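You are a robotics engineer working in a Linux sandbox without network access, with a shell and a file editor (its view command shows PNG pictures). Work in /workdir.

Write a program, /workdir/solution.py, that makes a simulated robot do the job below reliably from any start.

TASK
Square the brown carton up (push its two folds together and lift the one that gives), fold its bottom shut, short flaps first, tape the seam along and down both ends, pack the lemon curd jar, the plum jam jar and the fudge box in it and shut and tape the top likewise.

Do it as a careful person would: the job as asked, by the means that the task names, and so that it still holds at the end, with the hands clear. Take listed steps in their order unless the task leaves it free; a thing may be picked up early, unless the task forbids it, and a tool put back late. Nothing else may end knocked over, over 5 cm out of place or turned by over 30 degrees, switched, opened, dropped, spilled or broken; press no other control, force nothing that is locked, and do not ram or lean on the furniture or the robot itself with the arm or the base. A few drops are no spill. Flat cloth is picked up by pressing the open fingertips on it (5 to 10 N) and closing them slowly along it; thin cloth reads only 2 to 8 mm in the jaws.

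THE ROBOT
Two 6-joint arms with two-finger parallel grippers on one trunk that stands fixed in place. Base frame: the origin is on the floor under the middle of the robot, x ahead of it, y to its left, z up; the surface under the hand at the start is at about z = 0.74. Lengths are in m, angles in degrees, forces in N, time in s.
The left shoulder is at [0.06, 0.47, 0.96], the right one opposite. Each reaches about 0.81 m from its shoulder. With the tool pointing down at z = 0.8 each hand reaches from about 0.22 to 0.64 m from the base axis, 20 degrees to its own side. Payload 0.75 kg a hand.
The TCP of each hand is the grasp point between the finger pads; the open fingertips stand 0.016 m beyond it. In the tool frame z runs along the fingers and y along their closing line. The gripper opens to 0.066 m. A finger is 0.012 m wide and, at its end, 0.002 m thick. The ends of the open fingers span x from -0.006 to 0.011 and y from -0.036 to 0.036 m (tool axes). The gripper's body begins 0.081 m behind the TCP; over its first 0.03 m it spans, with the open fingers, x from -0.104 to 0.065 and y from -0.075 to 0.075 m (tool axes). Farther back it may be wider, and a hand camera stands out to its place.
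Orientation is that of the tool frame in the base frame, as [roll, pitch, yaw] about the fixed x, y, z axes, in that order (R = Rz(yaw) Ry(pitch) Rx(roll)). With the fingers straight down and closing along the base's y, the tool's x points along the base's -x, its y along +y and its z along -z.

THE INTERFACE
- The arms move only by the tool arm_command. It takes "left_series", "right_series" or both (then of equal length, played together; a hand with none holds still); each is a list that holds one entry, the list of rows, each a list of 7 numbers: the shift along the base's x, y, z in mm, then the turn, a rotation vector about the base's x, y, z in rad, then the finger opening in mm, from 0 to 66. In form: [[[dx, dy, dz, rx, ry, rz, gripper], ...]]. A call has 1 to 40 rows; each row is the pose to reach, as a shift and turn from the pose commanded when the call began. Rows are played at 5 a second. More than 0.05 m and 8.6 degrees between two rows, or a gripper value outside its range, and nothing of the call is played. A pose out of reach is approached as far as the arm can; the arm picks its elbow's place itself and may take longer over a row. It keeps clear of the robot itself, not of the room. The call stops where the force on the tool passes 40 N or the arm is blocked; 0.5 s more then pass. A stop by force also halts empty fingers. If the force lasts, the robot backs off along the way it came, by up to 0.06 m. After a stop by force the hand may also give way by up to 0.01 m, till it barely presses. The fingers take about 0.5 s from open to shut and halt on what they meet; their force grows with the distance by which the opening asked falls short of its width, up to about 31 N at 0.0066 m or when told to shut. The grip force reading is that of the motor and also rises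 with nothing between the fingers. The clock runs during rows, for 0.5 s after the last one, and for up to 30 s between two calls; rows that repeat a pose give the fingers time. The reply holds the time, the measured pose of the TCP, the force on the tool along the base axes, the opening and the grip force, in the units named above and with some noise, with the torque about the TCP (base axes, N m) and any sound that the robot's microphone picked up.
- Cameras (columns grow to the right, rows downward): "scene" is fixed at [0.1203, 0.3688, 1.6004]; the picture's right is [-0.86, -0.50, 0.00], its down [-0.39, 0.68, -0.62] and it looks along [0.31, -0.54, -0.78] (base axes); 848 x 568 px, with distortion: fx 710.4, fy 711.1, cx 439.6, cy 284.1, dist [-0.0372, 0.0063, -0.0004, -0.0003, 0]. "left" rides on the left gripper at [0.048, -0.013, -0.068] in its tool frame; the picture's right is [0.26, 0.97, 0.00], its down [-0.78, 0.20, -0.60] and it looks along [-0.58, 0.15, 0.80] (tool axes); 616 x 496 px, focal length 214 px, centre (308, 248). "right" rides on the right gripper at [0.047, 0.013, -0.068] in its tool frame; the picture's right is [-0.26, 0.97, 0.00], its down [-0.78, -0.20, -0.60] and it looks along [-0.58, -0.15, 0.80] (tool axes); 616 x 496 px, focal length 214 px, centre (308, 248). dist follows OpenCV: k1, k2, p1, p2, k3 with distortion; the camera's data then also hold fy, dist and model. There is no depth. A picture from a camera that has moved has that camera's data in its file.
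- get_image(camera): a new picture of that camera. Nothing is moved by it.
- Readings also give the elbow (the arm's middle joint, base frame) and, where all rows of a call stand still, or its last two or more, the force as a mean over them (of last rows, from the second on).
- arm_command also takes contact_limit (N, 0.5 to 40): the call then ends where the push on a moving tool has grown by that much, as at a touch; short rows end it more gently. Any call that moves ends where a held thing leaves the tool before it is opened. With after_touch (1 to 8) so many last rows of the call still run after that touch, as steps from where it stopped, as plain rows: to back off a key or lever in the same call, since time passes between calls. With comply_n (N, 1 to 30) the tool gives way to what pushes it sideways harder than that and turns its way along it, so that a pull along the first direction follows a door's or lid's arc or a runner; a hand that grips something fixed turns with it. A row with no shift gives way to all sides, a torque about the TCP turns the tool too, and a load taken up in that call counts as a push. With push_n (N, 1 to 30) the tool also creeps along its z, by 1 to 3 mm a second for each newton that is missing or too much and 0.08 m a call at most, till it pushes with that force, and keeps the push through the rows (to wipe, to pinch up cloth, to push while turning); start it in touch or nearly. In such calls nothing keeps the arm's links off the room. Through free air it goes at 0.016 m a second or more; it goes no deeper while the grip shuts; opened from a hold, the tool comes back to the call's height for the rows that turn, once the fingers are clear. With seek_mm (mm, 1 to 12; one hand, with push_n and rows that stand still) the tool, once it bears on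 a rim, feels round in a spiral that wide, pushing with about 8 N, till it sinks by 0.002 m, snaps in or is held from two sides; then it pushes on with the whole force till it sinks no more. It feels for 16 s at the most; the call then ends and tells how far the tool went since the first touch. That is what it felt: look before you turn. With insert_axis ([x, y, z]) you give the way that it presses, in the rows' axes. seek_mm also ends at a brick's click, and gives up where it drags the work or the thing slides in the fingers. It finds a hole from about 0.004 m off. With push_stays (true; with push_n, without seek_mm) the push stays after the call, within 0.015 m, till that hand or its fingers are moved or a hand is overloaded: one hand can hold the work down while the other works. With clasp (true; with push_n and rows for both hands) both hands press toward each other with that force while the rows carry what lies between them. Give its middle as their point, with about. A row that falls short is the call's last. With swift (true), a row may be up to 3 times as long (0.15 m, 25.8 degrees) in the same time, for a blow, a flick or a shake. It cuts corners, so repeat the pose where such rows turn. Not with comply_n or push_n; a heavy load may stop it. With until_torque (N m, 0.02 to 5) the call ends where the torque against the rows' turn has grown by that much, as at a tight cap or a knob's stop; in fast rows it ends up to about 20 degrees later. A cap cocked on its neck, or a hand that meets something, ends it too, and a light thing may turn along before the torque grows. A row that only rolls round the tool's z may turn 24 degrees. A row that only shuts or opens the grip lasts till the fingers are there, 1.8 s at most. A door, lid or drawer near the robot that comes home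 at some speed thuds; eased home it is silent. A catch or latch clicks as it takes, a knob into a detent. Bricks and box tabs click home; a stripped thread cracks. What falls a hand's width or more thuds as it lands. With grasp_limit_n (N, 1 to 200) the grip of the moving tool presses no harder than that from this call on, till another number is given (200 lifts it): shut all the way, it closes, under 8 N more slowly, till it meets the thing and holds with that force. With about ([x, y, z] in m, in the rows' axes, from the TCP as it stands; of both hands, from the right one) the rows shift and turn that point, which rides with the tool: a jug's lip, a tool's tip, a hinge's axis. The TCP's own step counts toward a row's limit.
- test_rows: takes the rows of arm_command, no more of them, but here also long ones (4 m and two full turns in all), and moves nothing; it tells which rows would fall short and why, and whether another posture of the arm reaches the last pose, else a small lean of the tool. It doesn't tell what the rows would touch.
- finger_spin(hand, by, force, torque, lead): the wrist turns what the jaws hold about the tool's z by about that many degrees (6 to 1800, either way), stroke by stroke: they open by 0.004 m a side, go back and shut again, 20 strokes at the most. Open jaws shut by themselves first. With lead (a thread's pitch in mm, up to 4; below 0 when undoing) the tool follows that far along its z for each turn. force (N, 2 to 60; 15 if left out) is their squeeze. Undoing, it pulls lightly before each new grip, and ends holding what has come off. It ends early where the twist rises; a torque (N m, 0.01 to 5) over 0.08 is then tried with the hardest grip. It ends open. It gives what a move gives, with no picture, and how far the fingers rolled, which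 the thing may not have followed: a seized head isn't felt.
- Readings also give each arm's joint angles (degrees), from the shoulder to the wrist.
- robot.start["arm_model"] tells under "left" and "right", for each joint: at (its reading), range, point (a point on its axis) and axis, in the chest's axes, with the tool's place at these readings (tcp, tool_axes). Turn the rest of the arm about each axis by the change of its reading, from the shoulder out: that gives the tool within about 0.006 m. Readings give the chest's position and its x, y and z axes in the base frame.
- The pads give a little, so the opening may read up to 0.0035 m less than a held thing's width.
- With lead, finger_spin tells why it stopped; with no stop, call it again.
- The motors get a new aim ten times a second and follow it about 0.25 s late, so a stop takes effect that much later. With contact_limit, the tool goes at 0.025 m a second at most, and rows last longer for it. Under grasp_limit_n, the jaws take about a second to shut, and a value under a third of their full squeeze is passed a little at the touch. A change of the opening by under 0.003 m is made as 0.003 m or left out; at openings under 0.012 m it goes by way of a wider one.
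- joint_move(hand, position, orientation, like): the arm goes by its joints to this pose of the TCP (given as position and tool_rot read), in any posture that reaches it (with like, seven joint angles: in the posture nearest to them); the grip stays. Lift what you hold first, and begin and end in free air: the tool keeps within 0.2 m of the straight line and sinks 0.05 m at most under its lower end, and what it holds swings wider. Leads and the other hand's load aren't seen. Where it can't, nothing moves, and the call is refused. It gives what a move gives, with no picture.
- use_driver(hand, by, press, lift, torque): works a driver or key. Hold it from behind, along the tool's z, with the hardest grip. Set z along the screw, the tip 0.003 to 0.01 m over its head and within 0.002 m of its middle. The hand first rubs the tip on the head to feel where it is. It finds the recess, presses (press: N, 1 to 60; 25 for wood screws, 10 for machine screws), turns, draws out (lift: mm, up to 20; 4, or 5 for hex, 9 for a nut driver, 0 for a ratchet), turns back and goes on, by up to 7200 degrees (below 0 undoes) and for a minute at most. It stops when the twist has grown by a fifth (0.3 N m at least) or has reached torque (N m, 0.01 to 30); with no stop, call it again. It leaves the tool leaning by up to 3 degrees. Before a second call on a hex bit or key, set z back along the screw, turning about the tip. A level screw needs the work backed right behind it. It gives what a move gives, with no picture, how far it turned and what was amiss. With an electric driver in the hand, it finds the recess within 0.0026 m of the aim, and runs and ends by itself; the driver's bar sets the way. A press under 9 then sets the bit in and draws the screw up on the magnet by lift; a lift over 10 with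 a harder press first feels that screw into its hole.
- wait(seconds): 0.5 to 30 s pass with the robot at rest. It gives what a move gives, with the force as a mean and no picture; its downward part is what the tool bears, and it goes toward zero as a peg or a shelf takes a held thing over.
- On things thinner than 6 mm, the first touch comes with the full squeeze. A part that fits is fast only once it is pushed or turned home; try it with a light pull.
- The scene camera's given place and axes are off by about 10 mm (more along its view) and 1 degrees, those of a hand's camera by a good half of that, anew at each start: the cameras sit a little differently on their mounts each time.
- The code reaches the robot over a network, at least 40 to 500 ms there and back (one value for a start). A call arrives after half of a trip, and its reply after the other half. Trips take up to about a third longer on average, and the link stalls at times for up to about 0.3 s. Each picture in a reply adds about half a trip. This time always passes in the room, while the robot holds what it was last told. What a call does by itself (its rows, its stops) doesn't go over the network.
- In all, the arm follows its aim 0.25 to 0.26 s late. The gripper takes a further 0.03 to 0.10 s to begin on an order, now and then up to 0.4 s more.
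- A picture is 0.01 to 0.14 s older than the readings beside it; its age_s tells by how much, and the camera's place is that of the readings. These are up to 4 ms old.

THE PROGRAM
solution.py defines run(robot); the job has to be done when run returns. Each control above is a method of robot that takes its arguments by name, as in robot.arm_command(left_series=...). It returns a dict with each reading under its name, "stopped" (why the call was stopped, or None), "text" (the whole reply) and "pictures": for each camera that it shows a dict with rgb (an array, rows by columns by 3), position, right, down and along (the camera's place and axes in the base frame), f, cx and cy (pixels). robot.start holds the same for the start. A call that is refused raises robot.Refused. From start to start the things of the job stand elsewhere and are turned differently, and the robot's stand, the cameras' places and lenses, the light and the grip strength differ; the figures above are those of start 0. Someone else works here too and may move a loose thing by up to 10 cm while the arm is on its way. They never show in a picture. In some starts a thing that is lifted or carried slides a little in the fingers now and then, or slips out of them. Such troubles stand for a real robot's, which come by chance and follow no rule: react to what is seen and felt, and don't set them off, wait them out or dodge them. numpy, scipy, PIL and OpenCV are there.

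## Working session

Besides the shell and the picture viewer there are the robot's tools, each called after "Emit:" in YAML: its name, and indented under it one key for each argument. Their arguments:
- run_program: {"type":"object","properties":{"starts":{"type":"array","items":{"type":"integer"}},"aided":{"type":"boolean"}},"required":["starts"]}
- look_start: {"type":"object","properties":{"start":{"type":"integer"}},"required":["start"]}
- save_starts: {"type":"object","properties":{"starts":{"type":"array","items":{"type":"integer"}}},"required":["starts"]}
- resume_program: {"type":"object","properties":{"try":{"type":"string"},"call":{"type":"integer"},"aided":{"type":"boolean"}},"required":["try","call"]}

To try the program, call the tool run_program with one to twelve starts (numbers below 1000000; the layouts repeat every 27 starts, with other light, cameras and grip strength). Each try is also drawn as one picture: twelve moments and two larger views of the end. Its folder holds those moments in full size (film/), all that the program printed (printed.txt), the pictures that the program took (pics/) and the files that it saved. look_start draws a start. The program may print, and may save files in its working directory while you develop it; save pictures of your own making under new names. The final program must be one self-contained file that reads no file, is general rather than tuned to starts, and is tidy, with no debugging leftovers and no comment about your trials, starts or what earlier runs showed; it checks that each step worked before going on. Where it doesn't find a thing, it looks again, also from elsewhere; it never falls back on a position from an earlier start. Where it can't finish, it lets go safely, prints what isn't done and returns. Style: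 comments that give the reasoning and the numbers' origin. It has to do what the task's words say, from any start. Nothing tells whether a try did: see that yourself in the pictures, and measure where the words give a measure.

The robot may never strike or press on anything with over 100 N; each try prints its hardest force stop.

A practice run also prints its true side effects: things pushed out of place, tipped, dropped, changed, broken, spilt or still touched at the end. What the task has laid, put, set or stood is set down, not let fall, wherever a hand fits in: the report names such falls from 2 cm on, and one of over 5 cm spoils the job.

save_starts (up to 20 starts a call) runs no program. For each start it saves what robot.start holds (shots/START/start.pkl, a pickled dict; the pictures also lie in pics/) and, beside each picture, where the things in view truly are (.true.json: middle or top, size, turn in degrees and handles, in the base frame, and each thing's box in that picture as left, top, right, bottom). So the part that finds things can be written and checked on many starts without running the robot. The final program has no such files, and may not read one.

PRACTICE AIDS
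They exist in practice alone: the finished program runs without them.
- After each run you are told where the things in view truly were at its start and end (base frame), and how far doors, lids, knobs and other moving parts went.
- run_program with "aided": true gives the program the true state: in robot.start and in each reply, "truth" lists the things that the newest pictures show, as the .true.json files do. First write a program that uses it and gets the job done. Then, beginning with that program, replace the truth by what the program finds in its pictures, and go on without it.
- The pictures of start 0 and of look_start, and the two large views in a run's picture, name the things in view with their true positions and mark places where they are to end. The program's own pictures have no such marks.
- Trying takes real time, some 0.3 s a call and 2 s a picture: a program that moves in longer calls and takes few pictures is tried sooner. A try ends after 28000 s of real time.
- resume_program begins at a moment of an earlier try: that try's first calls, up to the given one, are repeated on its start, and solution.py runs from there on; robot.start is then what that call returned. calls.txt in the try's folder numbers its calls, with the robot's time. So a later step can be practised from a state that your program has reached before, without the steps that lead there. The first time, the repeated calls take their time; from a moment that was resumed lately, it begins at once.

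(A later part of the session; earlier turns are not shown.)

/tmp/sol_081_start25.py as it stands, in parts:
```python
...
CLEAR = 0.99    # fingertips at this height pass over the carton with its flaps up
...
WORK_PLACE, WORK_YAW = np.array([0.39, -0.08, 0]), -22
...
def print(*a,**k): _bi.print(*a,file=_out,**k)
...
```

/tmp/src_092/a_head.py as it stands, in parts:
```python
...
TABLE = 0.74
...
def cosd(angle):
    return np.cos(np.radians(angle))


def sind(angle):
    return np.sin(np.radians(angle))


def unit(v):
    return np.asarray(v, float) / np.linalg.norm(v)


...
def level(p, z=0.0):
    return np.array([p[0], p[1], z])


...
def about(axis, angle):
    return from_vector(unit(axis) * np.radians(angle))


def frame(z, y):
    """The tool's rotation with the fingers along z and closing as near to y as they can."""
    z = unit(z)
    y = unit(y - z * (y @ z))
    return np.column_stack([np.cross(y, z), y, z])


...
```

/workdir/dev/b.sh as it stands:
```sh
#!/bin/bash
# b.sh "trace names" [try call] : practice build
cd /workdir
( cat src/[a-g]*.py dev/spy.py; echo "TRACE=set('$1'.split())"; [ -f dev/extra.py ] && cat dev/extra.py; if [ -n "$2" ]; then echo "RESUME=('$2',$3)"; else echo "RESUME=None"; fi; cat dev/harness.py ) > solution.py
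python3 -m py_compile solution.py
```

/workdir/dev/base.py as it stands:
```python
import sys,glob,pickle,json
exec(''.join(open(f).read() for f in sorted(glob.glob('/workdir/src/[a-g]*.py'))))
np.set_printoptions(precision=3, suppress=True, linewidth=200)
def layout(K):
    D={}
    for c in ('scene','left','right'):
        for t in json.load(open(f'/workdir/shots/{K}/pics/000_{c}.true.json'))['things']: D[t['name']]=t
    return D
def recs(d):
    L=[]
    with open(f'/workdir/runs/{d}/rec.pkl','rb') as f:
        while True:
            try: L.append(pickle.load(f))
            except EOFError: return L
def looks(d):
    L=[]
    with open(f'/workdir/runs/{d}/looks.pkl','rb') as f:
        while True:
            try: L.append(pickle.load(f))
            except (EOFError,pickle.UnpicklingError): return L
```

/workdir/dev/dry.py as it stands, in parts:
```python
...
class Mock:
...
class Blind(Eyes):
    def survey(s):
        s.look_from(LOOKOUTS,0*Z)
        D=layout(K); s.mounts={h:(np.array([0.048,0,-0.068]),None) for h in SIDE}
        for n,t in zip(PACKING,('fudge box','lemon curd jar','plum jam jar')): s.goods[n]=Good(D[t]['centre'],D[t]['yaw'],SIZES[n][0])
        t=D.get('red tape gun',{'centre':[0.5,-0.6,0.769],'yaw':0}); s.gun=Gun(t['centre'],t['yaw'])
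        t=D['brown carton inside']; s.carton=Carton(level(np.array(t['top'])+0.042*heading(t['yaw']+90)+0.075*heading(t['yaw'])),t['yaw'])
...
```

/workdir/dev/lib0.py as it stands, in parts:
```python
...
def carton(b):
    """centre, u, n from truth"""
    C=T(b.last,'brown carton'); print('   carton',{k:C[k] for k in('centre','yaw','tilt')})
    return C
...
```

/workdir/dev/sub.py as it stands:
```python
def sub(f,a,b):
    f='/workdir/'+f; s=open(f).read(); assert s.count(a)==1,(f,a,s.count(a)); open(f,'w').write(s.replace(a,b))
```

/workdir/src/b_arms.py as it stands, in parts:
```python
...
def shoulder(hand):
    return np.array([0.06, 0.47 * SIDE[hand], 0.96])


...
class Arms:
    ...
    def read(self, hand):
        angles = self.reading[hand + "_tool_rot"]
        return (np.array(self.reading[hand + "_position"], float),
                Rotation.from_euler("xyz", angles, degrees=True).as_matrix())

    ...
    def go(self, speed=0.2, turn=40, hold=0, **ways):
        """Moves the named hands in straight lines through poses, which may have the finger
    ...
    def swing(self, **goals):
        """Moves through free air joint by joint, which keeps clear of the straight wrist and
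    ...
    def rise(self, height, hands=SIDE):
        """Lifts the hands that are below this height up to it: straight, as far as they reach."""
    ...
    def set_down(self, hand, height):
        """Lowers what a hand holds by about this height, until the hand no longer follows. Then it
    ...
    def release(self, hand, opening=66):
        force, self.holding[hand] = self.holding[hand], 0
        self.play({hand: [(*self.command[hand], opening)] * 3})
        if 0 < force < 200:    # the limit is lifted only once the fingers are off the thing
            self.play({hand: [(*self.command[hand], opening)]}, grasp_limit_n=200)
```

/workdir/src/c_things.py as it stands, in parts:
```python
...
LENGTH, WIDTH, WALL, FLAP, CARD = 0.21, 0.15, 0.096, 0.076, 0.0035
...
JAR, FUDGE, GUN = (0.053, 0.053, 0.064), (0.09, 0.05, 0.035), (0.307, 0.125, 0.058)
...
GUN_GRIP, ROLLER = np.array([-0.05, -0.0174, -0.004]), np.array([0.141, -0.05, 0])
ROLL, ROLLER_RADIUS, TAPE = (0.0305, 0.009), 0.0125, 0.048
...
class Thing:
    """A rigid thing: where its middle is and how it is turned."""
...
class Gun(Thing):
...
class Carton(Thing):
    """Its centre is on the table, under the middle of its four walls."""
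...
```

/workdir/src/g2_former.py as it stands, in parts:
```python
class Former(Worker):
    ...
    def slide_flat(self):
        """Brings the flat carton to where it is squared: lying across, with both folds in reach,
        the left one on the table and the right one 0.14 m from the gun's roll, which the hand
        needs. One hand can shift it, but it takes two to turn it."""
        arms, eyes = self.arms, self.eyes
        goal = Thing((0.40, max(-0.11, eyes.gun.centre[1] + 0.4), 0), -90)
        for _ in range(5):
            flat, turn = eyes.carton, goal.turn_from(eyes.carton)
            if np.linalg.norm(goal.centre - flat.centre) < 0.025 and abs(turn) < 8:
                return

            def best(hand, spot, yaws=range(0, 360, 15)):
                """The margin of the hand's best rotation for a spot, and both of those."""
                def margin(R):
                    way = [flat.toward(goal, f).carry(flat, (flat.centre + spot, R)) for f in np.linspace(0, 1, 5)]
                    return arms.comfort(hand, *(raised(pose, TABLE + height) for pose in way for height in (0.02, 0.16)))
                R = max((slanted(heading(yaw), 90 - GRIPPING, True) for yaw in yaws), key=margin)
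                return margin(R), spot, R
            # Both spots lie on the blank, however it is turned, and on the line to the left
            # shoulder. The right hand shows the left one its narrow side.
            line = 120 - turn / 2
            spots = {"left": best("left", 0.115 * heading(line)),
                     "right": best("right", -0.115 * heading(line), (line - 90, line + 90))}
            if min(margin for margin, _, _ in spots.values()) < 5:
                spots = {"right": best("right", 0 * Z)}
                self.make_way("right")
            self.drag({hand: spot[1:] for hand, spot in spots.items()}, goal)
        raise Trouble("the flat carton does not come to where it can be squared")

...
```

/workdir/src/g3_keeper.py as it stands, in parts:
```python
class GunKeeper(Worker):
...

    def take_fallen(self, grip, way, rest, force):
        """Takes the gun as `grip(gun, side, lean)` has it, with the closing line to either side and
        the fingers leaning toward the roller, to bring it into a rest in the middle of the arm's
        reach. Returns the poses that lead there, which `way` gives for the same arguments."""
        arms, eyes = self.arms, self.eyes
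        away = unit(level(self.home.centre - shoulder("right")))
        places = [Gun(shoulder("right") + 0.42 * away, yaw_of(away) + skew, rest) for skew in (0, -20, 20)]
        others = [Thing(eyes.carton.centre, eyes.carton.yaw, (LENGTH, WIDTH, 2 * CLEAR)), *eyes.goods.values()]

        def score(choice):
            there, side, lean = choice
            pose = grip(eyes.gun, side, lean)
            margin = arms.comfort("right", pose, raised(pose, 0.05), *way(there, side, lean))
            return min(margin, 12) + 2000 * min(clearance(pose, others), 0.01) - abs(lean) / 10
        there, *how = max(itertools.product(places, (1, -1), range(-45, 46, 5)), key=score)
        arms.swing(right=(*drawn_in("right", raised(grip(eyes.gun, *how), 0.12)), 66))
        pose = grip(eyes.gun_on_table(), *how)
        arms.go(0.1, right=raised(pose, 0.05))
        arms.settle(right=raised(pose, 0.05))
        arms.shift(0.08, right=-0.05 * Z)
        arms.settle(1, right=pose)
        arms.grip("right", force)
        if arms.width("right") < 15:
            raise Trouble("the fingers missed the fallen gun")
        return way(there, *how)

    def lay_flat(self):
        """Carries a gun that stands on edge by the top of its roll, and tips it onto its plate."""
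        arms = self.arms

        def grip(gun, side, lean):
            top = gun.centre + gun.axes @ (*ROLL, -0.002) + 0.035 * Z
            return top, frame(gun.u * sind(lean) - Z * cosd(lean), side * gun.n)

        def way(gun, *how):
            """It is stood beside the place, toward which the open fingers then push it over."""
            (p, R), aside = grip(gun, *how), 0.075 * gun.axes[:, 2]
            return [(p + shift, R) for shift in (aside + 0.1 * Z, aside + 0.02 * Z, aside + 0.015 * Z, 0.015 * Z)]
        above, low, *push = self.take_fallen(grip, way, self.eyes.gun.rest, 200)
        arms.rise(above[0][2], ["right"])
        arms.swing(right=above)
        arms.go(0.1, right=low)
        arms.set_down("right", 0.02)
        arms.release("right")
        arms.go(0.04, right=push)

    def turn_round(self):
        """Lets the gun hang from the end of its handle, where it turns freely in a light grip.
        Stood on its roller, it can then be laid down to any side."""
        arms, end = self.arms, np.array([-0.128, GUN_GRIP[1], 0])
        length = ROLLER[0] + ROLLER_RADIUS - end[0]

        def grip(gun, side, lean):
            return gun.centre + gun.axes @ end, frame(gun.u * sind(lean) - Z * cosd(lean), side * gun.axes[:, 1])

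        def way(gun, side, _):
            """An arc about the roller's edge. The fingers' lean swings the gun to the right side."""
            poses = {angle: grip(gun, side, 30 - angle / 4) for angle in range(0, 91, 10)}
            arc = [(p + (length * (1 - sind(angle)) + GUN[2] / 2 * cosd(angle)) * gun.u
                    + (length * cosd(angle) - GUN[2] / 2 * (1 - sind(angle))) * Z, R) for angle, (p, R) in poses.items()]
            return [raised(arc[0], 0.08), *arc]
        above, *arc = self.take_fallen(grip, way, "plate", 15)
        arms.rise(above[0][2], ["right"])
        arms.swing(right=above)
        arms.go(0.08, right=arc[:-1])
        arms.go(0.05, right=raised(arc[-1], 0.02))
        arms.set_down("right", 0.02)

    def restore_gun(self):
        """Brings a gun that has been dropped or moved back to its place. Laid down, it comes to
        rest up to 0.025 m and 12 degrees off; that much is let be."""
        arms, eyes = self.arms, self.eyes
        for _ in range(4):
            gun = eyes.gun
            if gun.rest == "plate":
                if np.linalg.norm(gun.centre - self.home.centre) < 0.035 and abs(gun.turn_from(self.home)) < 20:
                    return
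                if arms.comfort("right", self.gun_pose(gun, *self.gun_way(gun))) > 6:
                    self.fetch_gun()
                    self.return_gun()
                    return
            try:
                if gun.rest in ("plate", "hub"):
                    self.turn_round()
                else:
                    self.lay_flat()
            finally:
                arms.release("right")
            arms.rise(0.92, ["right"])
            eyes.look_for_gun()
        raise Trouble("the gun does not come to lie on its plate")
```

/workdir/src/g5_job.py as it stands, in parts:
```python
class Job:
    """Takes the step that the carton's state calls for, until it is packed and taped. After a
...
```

```bash
cd /workdir; cat src/e_shapes.py | sed -n 60,118p; grep -n "def clearance" -A22 src/*.py | head -50; grep -n "def find_gun" -A60 src/f_eyes.py; cat dev/gfeas.py
```

```text
        return [("gun", [roll, handle], [run, plate])]
    return [("gun", [roll, handle], [run]), ("red", [hub], [])]


def roller_layers(centre, axes):
    """The tape where it comes from the roll and goes round the roller, which it meets at 212
    degrees from the gun's x. It is cut into flat pieces; what lies beyond is left unsaid."""
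    path = [ROLLER + ROLLER_RADIUS * heading(yaw) for yaw in range(212, 333, 30)]
    path = [path[0] + run * heading(122) for run in (0.11, 0.025)] + path
    hiding, *pieces = placed([block((a + b) / 2, b - a, TAPE * Z, 0.0001 * np.cross(unit(b - a), Z))
                              for a, b in zip(path, path[1:])], centre, axes)
    return [("tape", pieces, [hiding])]


def gun_shape(rest):
    def shape(values):
        gun = Gun(values, values[2], rest)
        return gun_layers(gun.centre, gun.axes, rest != "plate")
    return shape


def carton_parts(angle, upper, lower):
    """Four walls and eight flaps, about the walls' middle. `angle` is that between a long and a
    short wall. The flaps' angles, inward, are given for the right, far, left and near side."""
    parts, slant = [], heading(angle)
    for side, (along, length, reach, half) in enumerate(
            [(X, LENGTH, -WIDTH * slant, WALL / 2), (slant, WIDTH, LENGTH * X, WALL / 2 - CARD),
             (-X, LENGTH, WIDTH * slant, WALL / 2), (-slant, WIDTH, -LENGTH * X, WALL / 2 - CARD)]):
        out = np.array([along[1], -along[0], 0])
        middle = (reach + CARD * out) / 2
        parts.append(block(middle, length * along, CARD * out, 2 * half * Z))
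        for up, fold in ((Z, upper[side]), (-Z, lower[side])):
            way, face = up * cosd(fold) - out * sind(fold), out * cosd(fold) + up * sind(fold)
            parts.append(block(middle + half * up + FLAP / 2 * way, (length - SLOTS[side % 2]) * along,
                               CARD * face, FLAP * way))
    return parts


OPEN, CREASED, SHUT, SPREAD = (0, 0, 0, 0), (0, 94, 0, 94), (90, 94, 90, 94), (-55, 0, -55, 0)
AJAR = 50, 94, 50, 94    # where long flaps that are let go spring back to
# For each state of the carton: how it is turned from standing, its walls' angle, and its upper
# and lower flaps' angles.
STATES = {"flat": (about(X, 90), 2, OPEN, OPEN), "lying": (about(X, 90), 88, OPEN, OPEN),
          "bottom up": (np.eye(3), 90, OPEN, OPEN), "creased": (np.eye(3), 90, CREASED, OPEN),
          "bottom ajar": (np.eye(3), 90, AJAR, OPEN),
          "bottom shut": (np.eye(3), 90, SHUT, OPEN), "on end": (about(Y, -90), 90, SHUT, OPEN),
          "upright": (np.eye(3), 90, OPEN, SHUT), "spread": (np.eye(3), 90, SPREAD, SHUT),
          "half shut": (np.eye(3), 90, (-55, 94, -55, 85), SHUT),
          "top ajar": (np.eye(3), 90, AJAR, SHUT), "top shut": (np.eye(3), 90, SHUT, SHUT)}


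def carton_shape(state):
    """Its further values are the walls' angle and the upper flaps' angles."""
    def shape(values):
        x, y, yaw, angle, *upper = values
        turn = about(Z, yaw) @ STATES[state][0] @ about(Z, 90 - angle if state == "on end" else 0)
        parts = placed(carton_parts(angle, upper, STATES[state][3]), 0, turn)
        return [("card", placed(parts, np.array([x, y, TABLE - min(part[:, 2].min() for part in parts)]), np.eye(3)), [])]
    return shape
src/g1_goods.py:39:def clearance(pose, others):
src/g1_goods.py-40-    """How far the gripper stays from the table, the platform and the other things."""
src/g1_goods.py-41-    points = pose[0] + hand_outline() @ pose[1].T
src/g1_goods.py-42-    gaps = [points[6:, 2].min() - TABLE]
src/g1_goods.py-43-    for other in others + [PLATFORM]:
src/g1_goods.py-44-        local = np.abs((points - other.centre) @ other.axes) - np.array(other.size) / 2
src/g1_goods.py-45-        gaps.append(np.linalg.norm(np.maximum(local, 0), axis=1).min())
src/g1_goods.py-46-    return min(gaps)
src/g1_goods.py-47-
src/g1_goods.py-48-
src/g1_goods.py-49-class Packer(Worker):
src/g1_goods.py-50-    """Moves the goods: first out of the way, later into the carton."""
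src/g1_goods.py-51-
src/g1_goods.py-52-    taken = None    # the hand that holds a good, its name, and the pose that the hand took it in
src/g1_goods.py-53-    leftmost = 0
src/g1_goods.py-54-
src/g1_goods.py-55-    def others(self, name):
src/g1_goods.py-56-        return [good for key, good in self.eyes.goods.items() if key != name] + [self.eyes.gun]
src/g1_goods.py-57-
src/g1_goods.py-58-    def best_grip(self, hand, good, others, tilts=range(-70, 71, 5), offset=0):
src/g1_goods.py-59-        """The grip that has the most room and the least tilt; or None.
src/g1_goods.py-60-
src/g1_goods.py-61-        The fingers close level, across the fudge box or the jar. Tilting about the closing line
108:    def find_gun(self, rests, views, guess, radius, turn):
109-        """Finds the gun in one of these rests. A good fit of the first spares trying the others."""
110-        fits = {}
111-        for rest in rests:
112-            fits[rest] = self.match(gun_shape(rest), guess, [0.03, 0.03, 10], self.reckon(views),
113-                                    radius, turn, thorough=len(rests) > 1)
114-            if rest == "plate" and fits[rest] and fits[rest].score > 0.8:
115-                break
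116-        rest, fit = likeliest(fits)
117-        if fit:
118-            self.gun = Gun(fit.values, fit.values[2], rest)
119-            if rest == "plate":    # the other rests are not exact enough to learn from
120-                self.learn(fit)
121-        return fit
122-
123-    def find_good(self, name, sizes, views, guess, radius, foot=TABLE):
124-        """Finds a good that has one of these sizes along its axes, that is, stands or lies. The jars
125-        are alike but for their contents, so each is the one that the other is not."""
126-        taken = [good.centre[:2] for key, good in self.goods.items() if key != name]
127-        size, fit = likeliest({size: self.match(
128-            lambda values: SHAPES[size](values, foot), guess, [0.03, 0.03, 20], self.reckon(views), radius, 90 * (size != JAR),
129-            lambda values: all(np.linalg.norm(values[:2] - other) > 0.04 for other in taken), len(sizes) > 1) for size in sizes})
130-        if not fit:
131-            return None
132-        self.goods[name] = good = Good(level(fit.values, foot + size[2] / 2), fit.values[2], size)
133-        if good.lying:    # its outline is too soft to learn from
134-            ahead, behind = (sum(view.ribs(good, end) for view in fit.views) for end in (1, -1))
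135-            good.move_to(good.centre, good.yaw + 180 * (behind > ahead))
136-        else:
137-            self.learn(fit)
138-        return fit
139-
140-    # ------------------------------------------------------------ looking over the table
141-
142-    def look_from(self, lookouts, shift, hands=SIDE):
143-        shots = []
144-        for lookout in lookouts:
145-            self.arms.swing(**{hand: (*drawn_in(hand, (shift + (x, y, 1.11), slanted(heading(yaw), dip, False))), 66)
146-                               for hand, (x, y, yaw, dip) in zip(SIDE, lookout) if hand in hands})
147-            shots += [self.shoot(hand) for hand in hands]
148-        return shots
149-
150-    @property
151-    def surveyed(self):
152-        return self.carton and self.gun and len(self.goods) == len(PACKING)
153-
154-    def survey(self):
155-        """Finds all the things at the start. Two lookouts mostly show them; else a third is added."""
156-        shift = next(self.shifts)
157-        for lookouts in (LOOKOUTS[:2], LOOKOUTS[2:]):
158-            self.shots += self.look_from(lookouts, shift)
159-            self.calibrate(self.shots)
160-            views = self.develop(self.shots)
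161-            fit = None if self.carton else self.match_carton("flat", views, (0.45, -0.2, -90), 0.3, 90)
162-            if fit:
163-                self.take_carton("flat", fit)
164-            if not self.gun:
165-                self.find_gun(["plate"], views, (0.45, -0.45, 0), 0.3, 180)
166-            for name in PACKING:
167-                if name not in self.goods:
168-                    self.find_good(name, SIZES[name][:1], views, (0.5, 0, 0), 0.4)
src=open('/workdir/dev/dry.py').read().split('ALL=collections')[0]; exec(src)
K=7
import io,contextlib
for rest in GUN_RESTS:
    print(rest)
    for place in ((0.35,-0.5),(0.45,-0.65),(0.5,-0.4),(0.6,-0.25),(0.62,-0.55)):
        o=''
        for yaw in range(-180,180,30):
            rob=Mock(K); J=Job(rob); J.eyes.survey(); T=J.taper; J.eyes.carton=Carton(WORK_PLACE,WORK_YAW); T.home=Gun((0.5,-0.55),10)
            J.eyes.gun=g=Gun(place,yaw,rest); rob.worst={}
            try:
                if rest=='plate' and J.arms.comfort('right',T.gun_pose(g,*T.gun_way(g)))>3: T.fetch_gun(); T.return_gun(); tag='f'
                else: (T.turn_round if rest in('plate','hub') else T.lay_flat)(); tag=''
                w=min(rob.worst.items(),key=lambda i:i[1]) if rob.worst else None
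                o+=f"{yaw}:{tag}{'ok' if not w else w[0].split()[1][:6]+w[0].split()[-1]+str(w[1])} "
            except Trouble as e: o+=f'{yaw}:X '
        print(' ',place,o)
```

```bash
cd /workdir; sed -n 40,61p src/e_shapes.py; sed -n 168,215p src/f_eyes.py; sed -n 1,38p src/g1_goods.py
```

```text
def fudge_shape(values, foot=TABLE):
    x, y, yaw = values
    return [("teal", [block((x, y, foot + FUDGE[2] / 2), *(about(Z, yaw) * FUDGE).T)], [])]


SHAPES = {FUDGE: fudge_shape, JAR: jar_shape, LYING_JAR: lying_jar_shape}


def gun_layers(centre, axes, fallen=False):
    """The roll and the handle, whose edges are rounded by 3 mm; and the red hub on the roll.
    On a gun that has fallen over, the grey side plate may hide any of them."""
    handle = np.array([(x, GUN_GRIP[1] + a * y, b * z) for x in (-0.1535, -0.03)
                       for y, z in ((0.01, 0.013), (0.007, 0.016)) for a in (-1, 1) for b in (-1, 1)])
    run = np.vstack([drum(*ROLLER[:2], 0.015, -0.028, 0.028), drum(*ROLL, 0.046, -TAPE / 2, TAPE / 2)])
    roll, hub = drum(*ROLL, 0.0527, -TAPE / 2, TAPE / 2), drum(*ROLL, 0.0364, TAPE / 2 - 0.001, TAPE / 2)
    plate = np.array([(x, y, z) for z in (-0.029, -0.027) for x, y in (
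        (-0.043, -0.033), (-0.043, 0.022), (0.061, 0.022), (0.137, -0.046), (0.13, -0.058))])
    handle, run, roll, hub, plate = placed([handle, run, roll, hub, plate], centre, axes)
    if fallen:
        return [("gun", [roll, handle], [run, plate])]
    return [("gun", [roll, handle], [run]), ("red", [hub], [])]
                    self.find_good(name, SIZES[name][:1], views, (0.5, 0, 0), 0.4)
            if self.surveyed:
                return
        raise Trouble("the carton, the gun and the three goods are not all to be seen")

    def look_over(self, *expected):
        """Finds the things anew. The carton is in an expected state, with shut flaps perhaps sprung
        ajar; or else in any."""
        views = self.develop(self.look_from(LOOKOUTS, next(self.shifts)))
        states = [state for state in STATES if state in expected or state.replace("ajar", "shut") in expected]
        for names in (states, [state for state in STATES if state not in states]):
            state, fit = likeliest({state: self.match_carton(state, views, self.carton.values, 0.2, 90) for state in names})
            if fit:
                self.take_carton(state, fit)
                break
        else:
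            raise Trouble("the carton is in no state that is known")
        self.find_gun(GUN_RESTS, views, self.gun.values, 0.4, 180)
        # First each good near its place, so that a jar that has strayed is not taken for the other.
        loose = [name for name, good in self.goods.items() if not good.packed]
        for name in [name for name in loose if not self.find_good(name, SIZES[name], views, self.goods[name].values, 0.13)]:
            self.find_good(name, SIZES[name], views, *EVERYWHERE)

    def look_for_gun(self):
        views = self.develop(self.look_from(LOOKOUTS[::2], next(self.shifts), ["right"]))
        if not self.find_gun(GUN_RESTS, views, self.gun.values, 0.4, 180):
            raise Trouble("the gun is not to be seen")

    # ------------------------------------------------------------ looking again, from where the hands are

    @staticmethod
    def unmoved(name, before, now):
        if np.linalg.norm(level(now.centre - before.centre)) > 0.035 or abs(now.turn_from(before)) > 20:
            raise Trouble(f"the {name} is not where it was")
        return now

    def box(self, state, *hands, steady=True):
        before = self.carton
        views = self.views(*hands)
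        for view in views:
            if self.arms.holding[view.hand] == FUDGE_GRIP:    # its label would pass for the table
                view.ignore(block(0.012 * Z, 0.1 * X, 0.055 * Y, 0.045 * Z))
        fit = self.match_carton(state, views, before.values, 0.12, 30)
        if not fit:
            raise Trouble(f"the carton is not seen to be {state}")
        self.take_carton(state, fit)
        return self.unmoved("carton", before, self.carton) if steady else self.carton



# ---------------------------------------------------------------- the work

CLEAR = 0.99    # fingertips at this height pass over the carton with its flaps up
# Out of the other arm's way, with the fingers down.
REST = {hand: (np.array([0.30, 0.42 * side, 1.04]), frame(-Z, Y), 66) for hand, side in SIDE.items()}
# What the arms stand on, with the 0.01 m that the robot keeps clear of it.
PLATFORM = Thing((0, 0, 0.42), 0, (0.38, 1.2, 0.84))
# Where the carton stands while both hands crease the bottom's short flaps.
CREASING_PLACE = np.array([0.41, -0.08, 0])
# Where it stands for taping and packing. With the seam at this yaw the right arm stays short
# of its full stretch and of its straight wrist all along the strip.
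WORK_PLACE, WORK_YAW = np.array([0.39, -0.08, 0]), -22


class Worker:
    def __init__(self, arms, eyes):
        self.arms, self.eyes = arms, eyes

    def make_way(self, hand):
        """Takes the other hand to its own side."""
        other = "left" if hand == "right" else "right"
        if self.arms.aim(other)[0][1] * SIDE[other] < 0.35:
            self.arms.swing(**{other: REST[other]})


def hand_outline():
    """Points on the open gripper, in tool axes: fingers, their rail, the camera, its mount and the wrist."""
    points = []
    for z, x, y in ((0.016, 0.011, 0.036), (-0.015, 0.019, 0.049), (-0.045, 0.027, 0.062),
                    (-0.065, 0.027, 0.075)):
        points += [(a * x, b * y, z) for a in (-1, 0, 1) for b in (-1, 1)]
    for x, z in ((0.06, -0.065), (-0.06, -0.09), (-0.115, -0.09), (-0.115, -0.13), (0.06, -0.2), (-0.06, -0.2)):
        points += [(x, y, z) for y in (-0.03, 0, 0.03)]
    return np.array(points)
```

```bash
cd /workdir; python3 - <<'E'
exec(open('dev/sub.py').read())
f='src/g3_keeper.py'
s=open(f).read()
a=s.index('    def lay_flat(self):'); b=s.index('    def turn_round(self):')
s=s[:a]+'''    def draw_near(self):
        """Drags a gun that has fallen far out toward the shoulder, by its handle."""
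        away = unit(level(self.eyes.gun.centre - shoulder("right")))

        def grip(gun, side, lean):
            R = frame(away * sind(lean) - Z * cosd(lean), side * gun.n)
            return gun.centre + gun.axes @ (-0.09, GUN_GRIP[1], 0) + 0.02 * abs(R[2, 1]) * Z, R

        def way(_, *how):
            p, R = grip(self.eyes.gun, *how)
            return [(p - 0.15 * away, R)]
        self.arms.go(0.08, right=self.take_fallen(grip, way, 15))

    def lay_flat(self):
        """Carries a gun that stands on edge by the top of its roll, and tips it onto its plate."""
        arms = self.arms

        def grip(gun, side, lean):
            top = gun.centre + gun.axes @ (*ROLL, -0.002) + 0.035 * Z
            return top, frame(gun.u * sind(lean) - Z * cosd(lean), side * gun.n)

        def way(gun, *how):
            """It is set down on the plate's edge, leaning by 50 degrees; from 28 on it topples."""
            (p, R), aside = grip(gun, *how), gun.axes[:, 2]
            turn, edge = about(np.cross(aside, Z), 50), level(gun.centre, TABLE) - GUN[2] / 2 * aside
            p, R = edge + 0.08 * aside + turn @ (p - edge), turn @ R
            return [(p + shift, R) for shift in (0.1 * Z, 0.02 * Z, -0.06 * R[:, 2])]
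        above, low, back = self.take_fallen(grip, way, 200, self.eyes.gun.rest)
        arms.rise(above[0][2], ["right"])
        arms.swing(right=above)
        arms.go(0.1, right=low)
        arms.set_down("right", 0.02)
        arms.release("right")
        arms.go(0.04, right=back)

'''+s[b:]
open(f,'w').write(s)
sub(f,'def take_fallen(self, grip, way, rest, force):','def take_fallen(self, grip, way, force, rest="plate"):')
sub(f,'self.take_fallen(grip, way, "plate", 15)','self.take_fallen(grip, way, 15)')
sub(f,'''        """Takes the gun as `grip(gun, side, lean)` has it, with the closing line to either side and
        the fingers leaning toward the roller, to bring it into a rest in the middle of the arm's
        reach. Returns the poses that lead there, which `way` gives for the same arguments."""''',
'''        """Takes the gun as `grip(gun, side, lean)` has it, with the closing line to either side and
        the fingers leaning as suits best, to bring it into a rest in the middle of the arm's reach.
        Returns the poses that lead there, which `way` gives for the same arguments."""''')
sub(f,'for _ in range(4):\n            gun = eyes.gun','for _ in range(5):\n            gun = eyes.gun')
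sub(f,'''                if gun.rest in ("plate", "hub"):
                    self.turn_round()''','''                if np.linalg.norm(level(gun.centre - 0.1 * gun.u - shoulder("right"))) > 0.56:
                    self.draw_near()
                elif gun.rest in ("plate", "hub"):
                    self.turn_round()''')
E
cat > dev/gfeas.py <<'E'
src=open('/workdir/dev/dry.py').read().split('ALL=collections')[0]; exec(src)
K=7
import io,contextlib
for rest in ('hub','roll'):
    print(rest)
    for place in ((0.35,-0.5),(0.5,-0.4),(0.6,-0.25),(0.62,-0.55),(0.69,-0.5),(0.7,-0.33)):
        o=''
        for yaw in range(-180,180,30):
            rob=Mock(K); J=Job(rob); J.eyes.survey(); T=J.taper; J.eyes.carton=Carton(WORK_PLACE,WORK_YAW); T.home=Gun((0.5,-0.55),10)
            J.eyes.gun=g=Gun(place,yaw,rest); rob.worst={}
            try:
                tag=''
                if np.linalg.norm(level(g.centre - 0.1 * g.u - shoulder("right"))) > 0.56: T.draw_near(); tag='d'
                else: (T.turn_round if rest in('plate','hub') else T.lay_flat)()
                w=min(rob.worst.items(),key=lambda i:i[1]) if rob.worst else None
                o+=f"{yaw}:{tag}{'ok' if not w else w[0].split()[1][:6]+w[0].split()[-1]+str(w[1])} "
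            except Trouble as e: o+=f'{yaw}:X '
        print(' ',place,o)
E
time python3 dev/gfeas.py
```

```text
hub
  (0.35, -0.5) -180:ok -150:ok -120:ok -90:ok -60:ok -30:ok 0:ok 30:ok 60:ok 90:ok 120:ok 150:ok 
  (0.5, -0.4) -180:ok -150:ok -120:ok -90:ok -60:ok -30:ok 0:ok 30:ok 60:ok 90:ok 120:ok 150:ok 
  (0.6, -0.25) -180:dok -150:dtake_fq23 -120:dok -90:dok -60:dok -30:turn_rstretch4 0:ok 30:ok 60:ok 90:ok 120:dok 150:dok 
  (0.62, -0.55) -180:dok -150:dok -120:dok -90:dok -60:ok -30:ok 0:ok 30:ok 60:ok 90:dok 120:dok 150:dok 
  (0.69, -0.5) -180:X -150:ddraw_nstraight-5 -120:dtake_fq22 -90:dok -60:dok -30:ok 0:ok 30:ok 60:dok 90:dok 120:dok 150:ddraw_nq7-5 
  (0.7, -0.33) -180:X -150:X -120:ddraw_nstraight-3 -90:ddraw_nstraight3 -60:dok -30:dok 0:ok 30:dok 60:dok 90:dok 120:dok 150:ddraw_nq7-4 
roll
  (0.35, -0.5) -180:ok -150:ok -120:ok -90:ok -60:ok -30:ok 0:ok 30:ok 60:ok 90:ok 120:ok 150:ok 
  (0.5, -0.4) -180:ok -150:ok -120:ok -90:ok -60:ok -30:ok 0:ok 30:ok 60:ok 90:ok 120:ok 150:ok 
  (0.6, -0.25) -180:dok -150:dtake_fq25 -120:dok -90:dok -60:dok -30:ok 0:ok 30:ok 60:ok 90:ok 120:dok 150:dok 
  (0.62, -0.55) -180:dok -150:dok -120:dok -90:dok -60:ok -30:ok 0:ok 30:ok 60:ok 90:dok 120:dok 150:dok 
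  (0.69, -0.5) -180:X -150:dtake_fq21 -120:dok -90:dok -60:dok -30:ok 0:ok 30:ok 60:dok 90:dok 120:dok 150:dtake_fq2-1 
  (0.7, -0.33) -180:X -150:X -120:X -90:dok -60:dok -30:dok 0:ok 30:dok 60:dok 90:dok 120:dtake_fq25 150:ddraw_nq7-2 
real	0m22.434s
user	0m22.343s
sys	0m0.192s
```

```bash
cd /workdir; python3 - <<'E'
exec(open('dev/sub.py').read())
f='src/g3_keeper.py'
sub(f,'''        others = [Thing(eyes.carton.centre, eyes.carton.yaw, (LENGTH, WIDTH, 2 * CLEAR)), *eyes.goods.values()]
''','''        roll = Thing(eyes.gun.centre + eyes.gun.axes @ (*ROLL, 0), eyes.gun.axes, (0.1, 0.1, TAPE))
        others = [roll, Thing(eyes.carton.centre, eyes.carton.yaw, (LENGTH, WIDTH, 2 * CLEAR)), *eyes.goods.values()]
''')
E
python3 dev/gfeas.py | cut -c1-220; bash dev/b.sh "none"
```

```text
hub
  (0.35, -0.5) -180:ok -150:ok -120:ok -90:ok -60:ok -30:ok 0:ok 30:ok 60:ok 90:ok 120:ok 150:ok 
  (0.5, -0.4) -180:ok -150:ok -120:ok -90:ok -60:ok -30:ok 0:ok 30:ok 60:ok 90:ok 120:ok 150:ok 
  (0.6, -0.25) -180:dok -150:dtake_fq23 -120:dok -90:dok -60:dok -30:ok 0:ok 30:ok 60:ok 90:ok 120:dok 150:dok 
  (0.62, -0.55) -180:dok -150:dok -120:dok -90:dok -60:ok -30:ok 0:ok 30:ok 60:ok 90:dok 120:dok 150:dok 
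  (0.69, -0.5) -180:X -150:X -120:dtake_fq22 -90:dok -60:dok -30:ok 0:ok 30:ok 60:dok 90:dok 120:dok 150:X 
  (0.7, -0.33) -180:X -150:X -120:X -90:ddraw_nstraight3 -60:dok -30:dok 0:ok 30:dok 60:dok 90:dok 120:dok 150:dtake_fq2-3 
roll
  (0.35, -0.5) -180:ok -150:ok -120:ok -90:ok -60:ok -30:ok 0:ok 30:ok 60:ok 90:ok 120:ok 150:ok 
  (0.5, -0.4) -180:ok -150:ok -120:ok -90:ok -60:ok -30:ok 0:ok 30:ok 60:ok 90:ok 120:ok 150:ok 
  (0.6, -0.25) -180:dok -150:dtake_fq25 -120:dok -90:dok -60:dok -30:ok 0:ok 30:ok 60:ok 90:ok 120:dok 150:dok 
  (0.62, -0.55) -180:dok -150:X -120:dok -90:dok -60:ok -30:ok 0:ok 30:ok 60:ok 90:dok 120:dok 150:dok 
  (0.69, -0.5) -180:X -150:dtake_fq21 -120:ddraw_nq7-5 -90:dok -60:dok -30:ok 0:ok 30:ok 60:dok 90:dok 120:ddraw_nq7-5 150:dtake_fq2-1 
  (0.7, -0.33) -180:X -150:X -120:X -90:dok -60:dok -30:dok 0:ok 30:dok 60:dok 90:dok 120:ddraw_nstraight3 150:ddraw_nq7-2 
```

Emit:
run_program:
  starts: [23,7,11,15]
  aided: true

```text
start 23: the program ran to its end; ended at 314 s after 142 calls; force stops 0; side effects: none; picture: runs/097_start23/film.png
truly, at the start (base frame, m): brown carton middle [0.398, -0.055, 0.742], turned -103.0 degrees; lemon curd jar middle [0.295, 0.125, 0.772], turned 153.0 degrees; brown carton inside top [0.357, -0.046, 0.818], turned -103.0 degrees; plum jam jar middle [0.435, 0.204, 0.772], turned -59.0 degrees; fudge box middle [0.546, 0.124, 0.757], turned -6.0 degrees; brown carton left bottom flap middle [0.325, -0.007, 0.748], turned to 0.0 degrees (shut 90.0, open 0.0); brown carton left wall middle [0.405, -0.026, 0.748], turned to 2.0 degrees (shut 90.0, open 0.0); brown carton front bottom flap middle [0.314, -0.035, 0.742], turned to 0.0 degrees (shut 90.0, open 0.0); brown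 carton back bottom flap middle [0.279, -0.181, 0.751], turned to 0.0 degrees (shut 90.0, open 0.0); brown carton right bottom flap middle [0.276, -0.211, 0.744], turned to -0.0 degrees (shut 90.0, open 0.0); brown carton left top flap middle [0.485, -0.045, 0.748], turned to 0.0 degrees (shut 90.0, open 0.0); brown carton back wall middle [0.363, -0.201, 0.751], turned to 178.0 degrees (shut 90.0, open 0.0); brown carton right wall middle [0.356, -0.231, 0.744], turned to 2.0 degrees (shut 90.0, open 0.0); brown carton front top flap middle [0.482, -0.075, 0.742], turned to 0.0 degrees (shut 90.0, open 0.0); brown carton back top flap middle [0.447, -0.221, 0.751], turned to 0.0 degrees (shut 90.0, open 0.0); brown carton right top flap middle [0.436, -0.25, 0.744], turned to -0.0 degrees (shut 90.0, open 0.0)
truly, at the end (base frame, m): lemon curd jar middle [0.295, 0.125, 0.772], turned 153.0 degrees; brown carton inside top [0.357, -0.046, 0.818], turned -103.0 degrees; plum jam jar middle [0.435, 0.204, 0.772], turned -59.0 degrees; fudge box middle [0.546, 0.124, 0.757], turned -6.0 degrees; red tape gun middle [0.727, -0.545, 0.769], turned 159.0 degrees; carton leaflet middle [0.781, -0.13, 0.873], turned -90.0 degrees
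truly, parts that move: brown carton left bottom flap turns from 90 (shut) to 0 (open) degrees: 0 at the start, 0 to 0 on the way, 0 at the end; brown carton left wall turns from 90 (shut) to 0 (open) degrees: 2 at the start, 2 to 2 on the way, 2 at the end; brown carton front bottom flap turns from 90 (shut) to 0 (open) degrees: 0 at the start, 0 to 0 on the way, 0 at the end; brown carton back bottom flap turns from 90 (shut) to 0 (open) degrees: 0 at the start, 0 to 0 on the way, 0 at the end; brown carton right bottom flap turns from 90 (shut) to 0 (open) degrees: -0 at the start, -0 to -0 on the way, -0 at the end; brown carton left top flap turns from 90 (shut) to 0 (open) degrees: 0 at the start, 0 to 0 on the way, 0 at the end; brown carton back wall turns from 90 (shut) to 0 (open) degrees: 178 at the start, 178 to 178 on the way, 178 at the end; brown carton right wall turns from 90 (shut) to 0 (open) degrees: 2 at the start, 2 to 2 on the way, 2 at the end

start 7: the program ran to its end; ended at 549 s after 305 calls; force stops 0; side effects: none; picture: runs/097_start7/film.png
truly, at the start (base frame, m): brown carton middle [0.416, -0.055, 0.742], turned -90.0 degrees; lemon curd jar middle [0.281, 0.205, 0.772], turned 79.0 degrees; brown carton inside top [0.374, -0.055, 0.818], turned -90.0 degrees; plum jam jar middle [0.365, 0.097, 0.772], turned 18.0 degrees; fudge box middle [0.46, 0.26, 0.757], turned -24.0 degrees; brown carton left bottom flap middle [0.334, -0.025, 0.748], turned to 0.0 degrees (shut 90.0, open 0.0); brown carton front bottom flap middle [0.33, -0.055, 0.742], turned to 0.0 degrees (shut 90.0, open 0.0); brown carton back bottom flap middle [0.33, -0.205, 0.751], turned to 0.0 degrees (shut 90.0, open 0.0);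 brown carton left wall middle [0.416, -0.025, 0.748], turned to 2.0 degrees (shut 90.0, open 0.0); brown carton back wall middle [0.416, -0.205, 0.751], turned to 178.0 degrees (shut 90.0, open 0.0); brown carton left top flap middle [0.498, -0.025, 0.748], turned to 0.0 degrees (shut 90.0, open 0.0); brown carton front top flap middle [0.502, -0.055, 0.742], turned to 0.0 degrees (shut 90.0, open 0.0); brown carton back top flap middle [0.502, -0.205, 0.751], turned to 0.0 degrees (shut 90.0, open 0.0)
truly, at the end (base frame, m): brown carton middle [0.406, -0.013, 0.742], turned -78.0 degrees; lemon curd jar middle [0.281, 0.205, 0.772], turned 79.0 degrees; brown carton inside top [0.365, -0.022, 0.818], turned -78.0 degrees; plum jam jar middle [0.361, 0.121, 0.772], turned -14.0 degrees; fudge box middle [0.46, 0.26, 0.757], turned -24.0 degrees; red tape gun middle [0.436, -0.46, 0.769], turned 8.0 degrees; brown carton right bottom flap middle [0.363, -0.206, 0.745], turned to 0.3 degrees (shut 90.0, open 0.0); brown carton right wall middle [0.444, -0.189, 0.744], turned to 2.0 degrees (shut 90.0, open 0.0); brown carton back bottom flap middle [0.353, -0.178, 0.751], turned to 0.0 degrees (shut 90.0, open 0.0); brown carton back wall middle [0.438, -0.16, 0.751], turned to 178.0 degrees (shut 90.0, open 0.0); brown carton right top flap middle [0.525, -0.172, 0.745], turned to 0.3 degrees (shut 90.0, open 0.0); brown carton back top flap middle [0.522, -0.142, 0.751], turned to 0.0 degrees (shut 90.0, open 0.0)
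truly, parts that move: brown carton left bottom flap turns from 90 (shut) to 0 (open) degrees: 0 at the start, 0 to 0 on the way, 0 at the end; brown carton front bottom flap turns from 90 (shut) to 0 (open) degrees: 0 at the start, 0 to 0 on the way, 0 at the end; brown carton back bottom flap turns from 90 (shut) to 0 (open) degrees: 0 at the start, 0 to 0 on the way, 0 at the end; brown carton left wall turns from 90 (shut) to 0 (open) degrees: 2 at the start, 2 to 2 on the way, 2 at the end; brown carton back wall turns from 90 (shut) to 0 (open) degrees: 178 at the start, 178 to 178 on the way, 178 at the end; brown carton left top flap turns from 90 (shut) to 0 (open) degrees: 0 at the start, 0 to 0 on the way, 0 at the end; brown carton front top flap turns from 90 (shut) to 0 (open) degrees: 0 at the start, 0 to 0 on the way, 0 at the end; brown carton back top flap turns from 90 (shut) to 0 (open) degrees: 0 at the start, 0 to 0 on the way, 0 at the end

start 11: the program ran to its end; ended at 73 s after 35 calls; force stops 0; side effects: none; picture: runs/097_start11/film.png
truly, at the start (base frame, m): brown carton middle [0.494, -0.057, 0.742], turned -88.0 degrees; lemon curd jar middle [0.336, 0.157, 0.772], turned 67.0 degrees; brown carton inside top [0.452, -0.058, 0.818], turned -88.0 degrees; plum jam jar middle [0.69, 0.217, 0.772], turned 40.0 degrees; fudge box middle [0.558, 0.223, 0.757], turned 90.0 degrees; brown carton left bottom flap middle [0.411, -0.029, 0.748], turned to 0.0 degrees (shut 90.0, open 0.0); brown carton front bottom flap middle [0.408, -0.06, 0.742], turned to 0.0 degrees (shut 90.0, open 0.0); brown carton back bottom flap middle [0.413, -0.209, 0.751], turned to 0.0 degrees (shut 90.0, open 0.0); brown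 carton left wall middle [0.493, -0.027, 0.748], turned to 2.0 degrees (shut 90.0, open 0.0); brown carton right bottom flap middle [0.418, -0.239, 0.744], turned to -0.0 degrees (shut 90.0, open 0.0); brown carton back wall middle [0.499, -0.207, 0.751], turned to 178.0 degrees (shut 90.0, open 0.0); brown carton left top flap middle [0.576, -0.024, 0.748], turned to 0.0 degrees (shut 90.0, open 0.0); brown carton right wall middle [0.5, -0.237, 0.744], turned to 2.0 degrees (shut 90.0, open 0.0); brown carton front top flap middle [0.581, -0.054, 0.742], turned to 0.0 degrees (shut 90.0, open 0.0); brown carton back top flap middle [0.586, -0.204, 0.751], turned to 0.0 degrees (shut 90.0, open 0.0)
truly, at the end (base frame, m): brown carton middle [0.494, -0.057, 0.742], turned -88.0 degrees; brown carton inside top [0.452, -0.058, 0.818], turned -88.0 degrees; plum jam jar middle [0.69, 0.217, 0.772], turned 40.0 degrees; fudge box middle [0.558, 0.223, 0.757], turned 90.0 degrees
truly, parts that move: brown carton left bottom flap turns from 90 (shut) to 0 (open) degrees: 0 at the start, 0 to 0 on the way, 0 at the end; brown carton front bottom flap turns from 90 (shut) to 0 (open) degrees: 0 at the start, 0 to 0 on the way, 0 at the end; brown carton back bottom flap turns from 90 (shut) to 0 (open) degrees: 0 at the start, 0 to 0 on the way, 0 at the end; brown carton left wall turns from 90 (shut) to 0 (open) degrees: 2 at the start, 2 to 2 on the way, 2 at the end; brown carton right bottom flap turns from 90 (shut) to 0 (open) degrees: -0 at the start, -0 to -0 on the way, -0 at the end; brown carton back wall turns from 90 (shut) to 0 (open) degrees: 178 at the start, 178 to 178 on the way, 178 at the end; brown carton left top flap turns from 90 (shut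) to 0 (open) degrees: 0 at the start, 0 to 0 on the way, 0 at the end; brown carton right wall turns from 90 (shut) to 0 (open) degrees: 2 at the start, 2 to 2 on the way, 2 at the end

start 15: the program ran to its end; ended at 729 s after 354 calls; force stops 0; side effects: none; picture: runs/097_start15/film.png
truly, at the start (base frame, m): brown carton middle [0.458, -0.095, 0.742], turned -125.0 degrees; lemon curd jar middle [0.602, 0.172, 0.772], turned -7.0 degrees; brown carton inside top [0.424, -0.071, 0.818], turned -125.0 degrees; plum jam jar middle [0.312, 0.163, 0.772], turned 52.0 degrees; fudge box middle [0.501, 0.075, 0.757], turned -19.0 degrees; brown carton back bottom flap middle [0.302, -0.169, 0.751], turned to 0.0 degrees (shut 90.0, open 0.0); brown carton left bottom flap middle [0.407, -0.023, 0.748], turned to 0.0 degrees (shut 90.0, open 0.0); brown carton right bottom flap middle [0.288, -0.196, 0.744], turned to -0.0 degrees (shut 90.0, open 0.0); brown carton front bottom flap middle [0.387, -0.046, 0.742], turned to 0.0 degrees (shut 90.0, open 0.0); brown carton back wall middle [0.373, -0.218, 0.751], turned to 178.0 degrees (shut 90.0, open 0.0); brown carton right wall middle [0.356, -0.243, 0.744], turned to 2.0 degrees (shut 90.0, open 0.0); brown carton left wall middle [0.475, -0.07, 0.748], turned to 2.0 degrees (shut 90.0, open 0.0); brown carton back top flap middle [0.444, -0.267, 0.751], turned to 0.0 degrees (shut 90.0, open 0.0); brown carton right top flap middle [0.423, -0.29, 0.744], turned to -0.0 degrees (shut 90.0, open 0.0); brown carton left top flap middle [0.543, -0.117, 0.748], turned to 0.0 degrees (shut 90.0, open 0.0); brown carton front top flap middle [0.529, -0.144, 0.742], turned to 0.0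 degrees (shut 90.0, open 0.0)
truly, at the end (base frame, m): lemon curd jar middle [0.602, 0.172, 0.772], turned -7.0 degrees; brown carton inside top [0.423, -0.07, 0.819], turned -125.0 degrees; plum jam jar middle [0.312, 0.163, 0.772], turned 52.0 degrees; fudge box middle [0.501, 0.075, 0.757], turned -19.0 degrees; red tape gun middle [0.507, -0.501, 0.769], turned 19.0 degrees; brown carton back top flap middle [0.443, -0.267, 0.751], turned to 0.4 degrees (shut 90.0, open 0.0); brown carton back wall middle [0.372, -0.217, 0.751], turned to 178.0 degrees (shut 90.0, open 0.0); brown carton front top flap middle [0.529, -0.143, 0.742], turned to 0.1 degrees (shut 90.0, open 0.0); brown carton back bottom flap middle [0.301, -0.168, 0.751], turned to 0.0 degrees (shut 90.0, open 0.0)
truly, parts that move: brown carton back bottom flap turns from 90 (shut) to 0 (open) degrees: 0 at the start, 0 to 0 on the way, 0 at the end; brown carton left bottom flap turns from 90 (shut) to 0 (open) degrees: 0 at the start, 0 to 0 on the way, 0 at the end; brown carton right bottom flap turns from 90 (shut) to 0 (open) degrees: -0 at the start, -0 to 0.1 on the way, 0.1 at the end; brown carton front bottom flap turns from 90 (shut) to 0 (open) degrees: 0 at the start, 0 to 0 on the way, -0 at the end; brown carton back wall turns from 90 (shut) to 0 (open) degrees: 178 at the start, 178 to 178 on the way, 178 at the end; brown carton right wall turns from 90 (shut) to 0 (open) degrees: 2 at the start, 2 to 2 on the way, 2 at the end; brown carton left wall turns from 90 (shut) to 0 (open) degrees: 2 at the start, 2 to 2 on the way, 2 at the end; brown carton back top flap turns from 90 (shut) to 0 (open) degrees: 0 at the start, 0 to 0.4 on the way, 0.4 at the end
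```

```bash
cd /workdir; for k in 23 7 11 15; do echo == $k; grep -a "HOME\|DROPPED\|RESTORED\|Trouble" runs/097_start$k/out.txt | cut -c1-200; done
```

```text
== 23
HOME (np.float64(0.4575493271825885), np.float64(-0.46365067739466903), np.float64(-11.56330291218603))
DROPPED f 0.48 hub [   0.594   -0.421 -108.774] None
RESTORED [  0.469  -0.454 -18.163] None 159.9
Trouble: stopped in row 6 (right hand): the held thing left the tool; the commanded pose is now the measured one ([0.414, -0.483, 0.769], -6.0, 0)
RESTORED later ([0.453, -0.461, 0.769], -11.0, 0)
DROPPED f 0.77 plate [  0.721  -0.545 158.476] None
Trouble: the right hand cannot reach [ 0.81 -0.56  0.82] ([0.727, -0.545, 0.769], 159.0, 0)
Trouble: again the right hand cannot reach [ 0.81 -0.56  0.82] ([0.727, -0.545, 0.769], 159.0, 0)
== 7
HOME (np.float64(0.43659623817438864), np.float64(-0.4592824922396166), np.float64(8.330273134007683))
DROPPED f 0.23 hub [ 0.261 -0.501 85.334] None
RESTORED [ 0.431 -0.462  7.378] ([0.435, -0.458, 0.769], 8.0, 0) 148.7
DROPPED f 0.82 roll [  0.453  -0.686 104.511] ([0.462, -0.68, 0.789], 106.0, 90)
RESTORED [ 0.433 -0.464  6.96 ] ([0.438, -0.46, 0.769], 8.0, 0) 272.1
DROPPED f 0.67 plate [ 0.46  -0.531 84.045] ([0.473, -0.529, 0.769], 85.0, 0)
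RESTORED [ 0.432 -0.464  7.478] ([0.437, -0.46, 0.769], 8.0, 0) 344.4
DROPPED f 0.15 hub [ 0.441 -0.574 61.048] ([0.451, -0.573, 0.767], 63.0, 176)
RESTORED [ 0.432 -0.464  7.169] ([0.437, -0.46, 0.769], 8.0, 0) 477.5
DROPPED f 0.67 plate [ 0.481 -0.627 67.955] ([0.496, -0.625, 0.769], 69.0, 0)
RESTORED [ 0.431 -0.464  7.114] ([0.436, -0.46, 0.769], 8.0, 0) 549.2
== 11
HOME (np.float64(0.5409203062304825), np.float64(-0.488689021629287), np.float64(-13.307414869562537))
DROPPED f 0.74 roller [ 0.66  -0.714 59.314] None
Trouble: the gun is not to be seen ([0.734, -0.759, 0.767], -167.0, 176)
Trouble: again the gun is not to be seen None
== 15
HOME (np.float64(0.5107106258444193), np.float64(-0.49579002330519906), np.float64(19.927030144681982))
DROPPED f 0.72 roll [ 0.449 -0.57  72.454] ([0.443, -0.581, 0.789], 72.0, 90)
RESTORED [ 0.508 -0.494 19.35 ] ([0.508, -0.499, 0.769], 20.0, 0) 146.8
DROPPED f 0.46 hub [ 0.406 -0.595 51.286] ([0.405, -0.6, 0.767], 52.0, 176)
RESTORED [ 0.509 -0.495 18.864] ([0.509, -0.499, 0.769], 19.0, 0) 292.5
DROPPED f 0.62 hub [ 0.355 -0.464 75.443] ([0.352, -0.469, 0.767], 76.0, 176)
RESTORED [ 0.509 -0.496 19.095] ([0.509, -0.502, 0.769], 19.0, 0) 436.2
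DROPPED f 0.36 hub [ 0.413 -0.5   30.844] None
RESTORED [ 0.506 -0.496 19.046] ([0.507, -0.502, 0.769], 19.0, 0) 586.1
DROPPED f 0.60 hub [ 0.364 -0.541 98.849] ([0.365, -0.54, 0.767], 100.0, 176)
RESTORED [ 0.506 -0.494 18.724] ([0.507, -0.501, 0.769], 19.0, 0) 728.2
```

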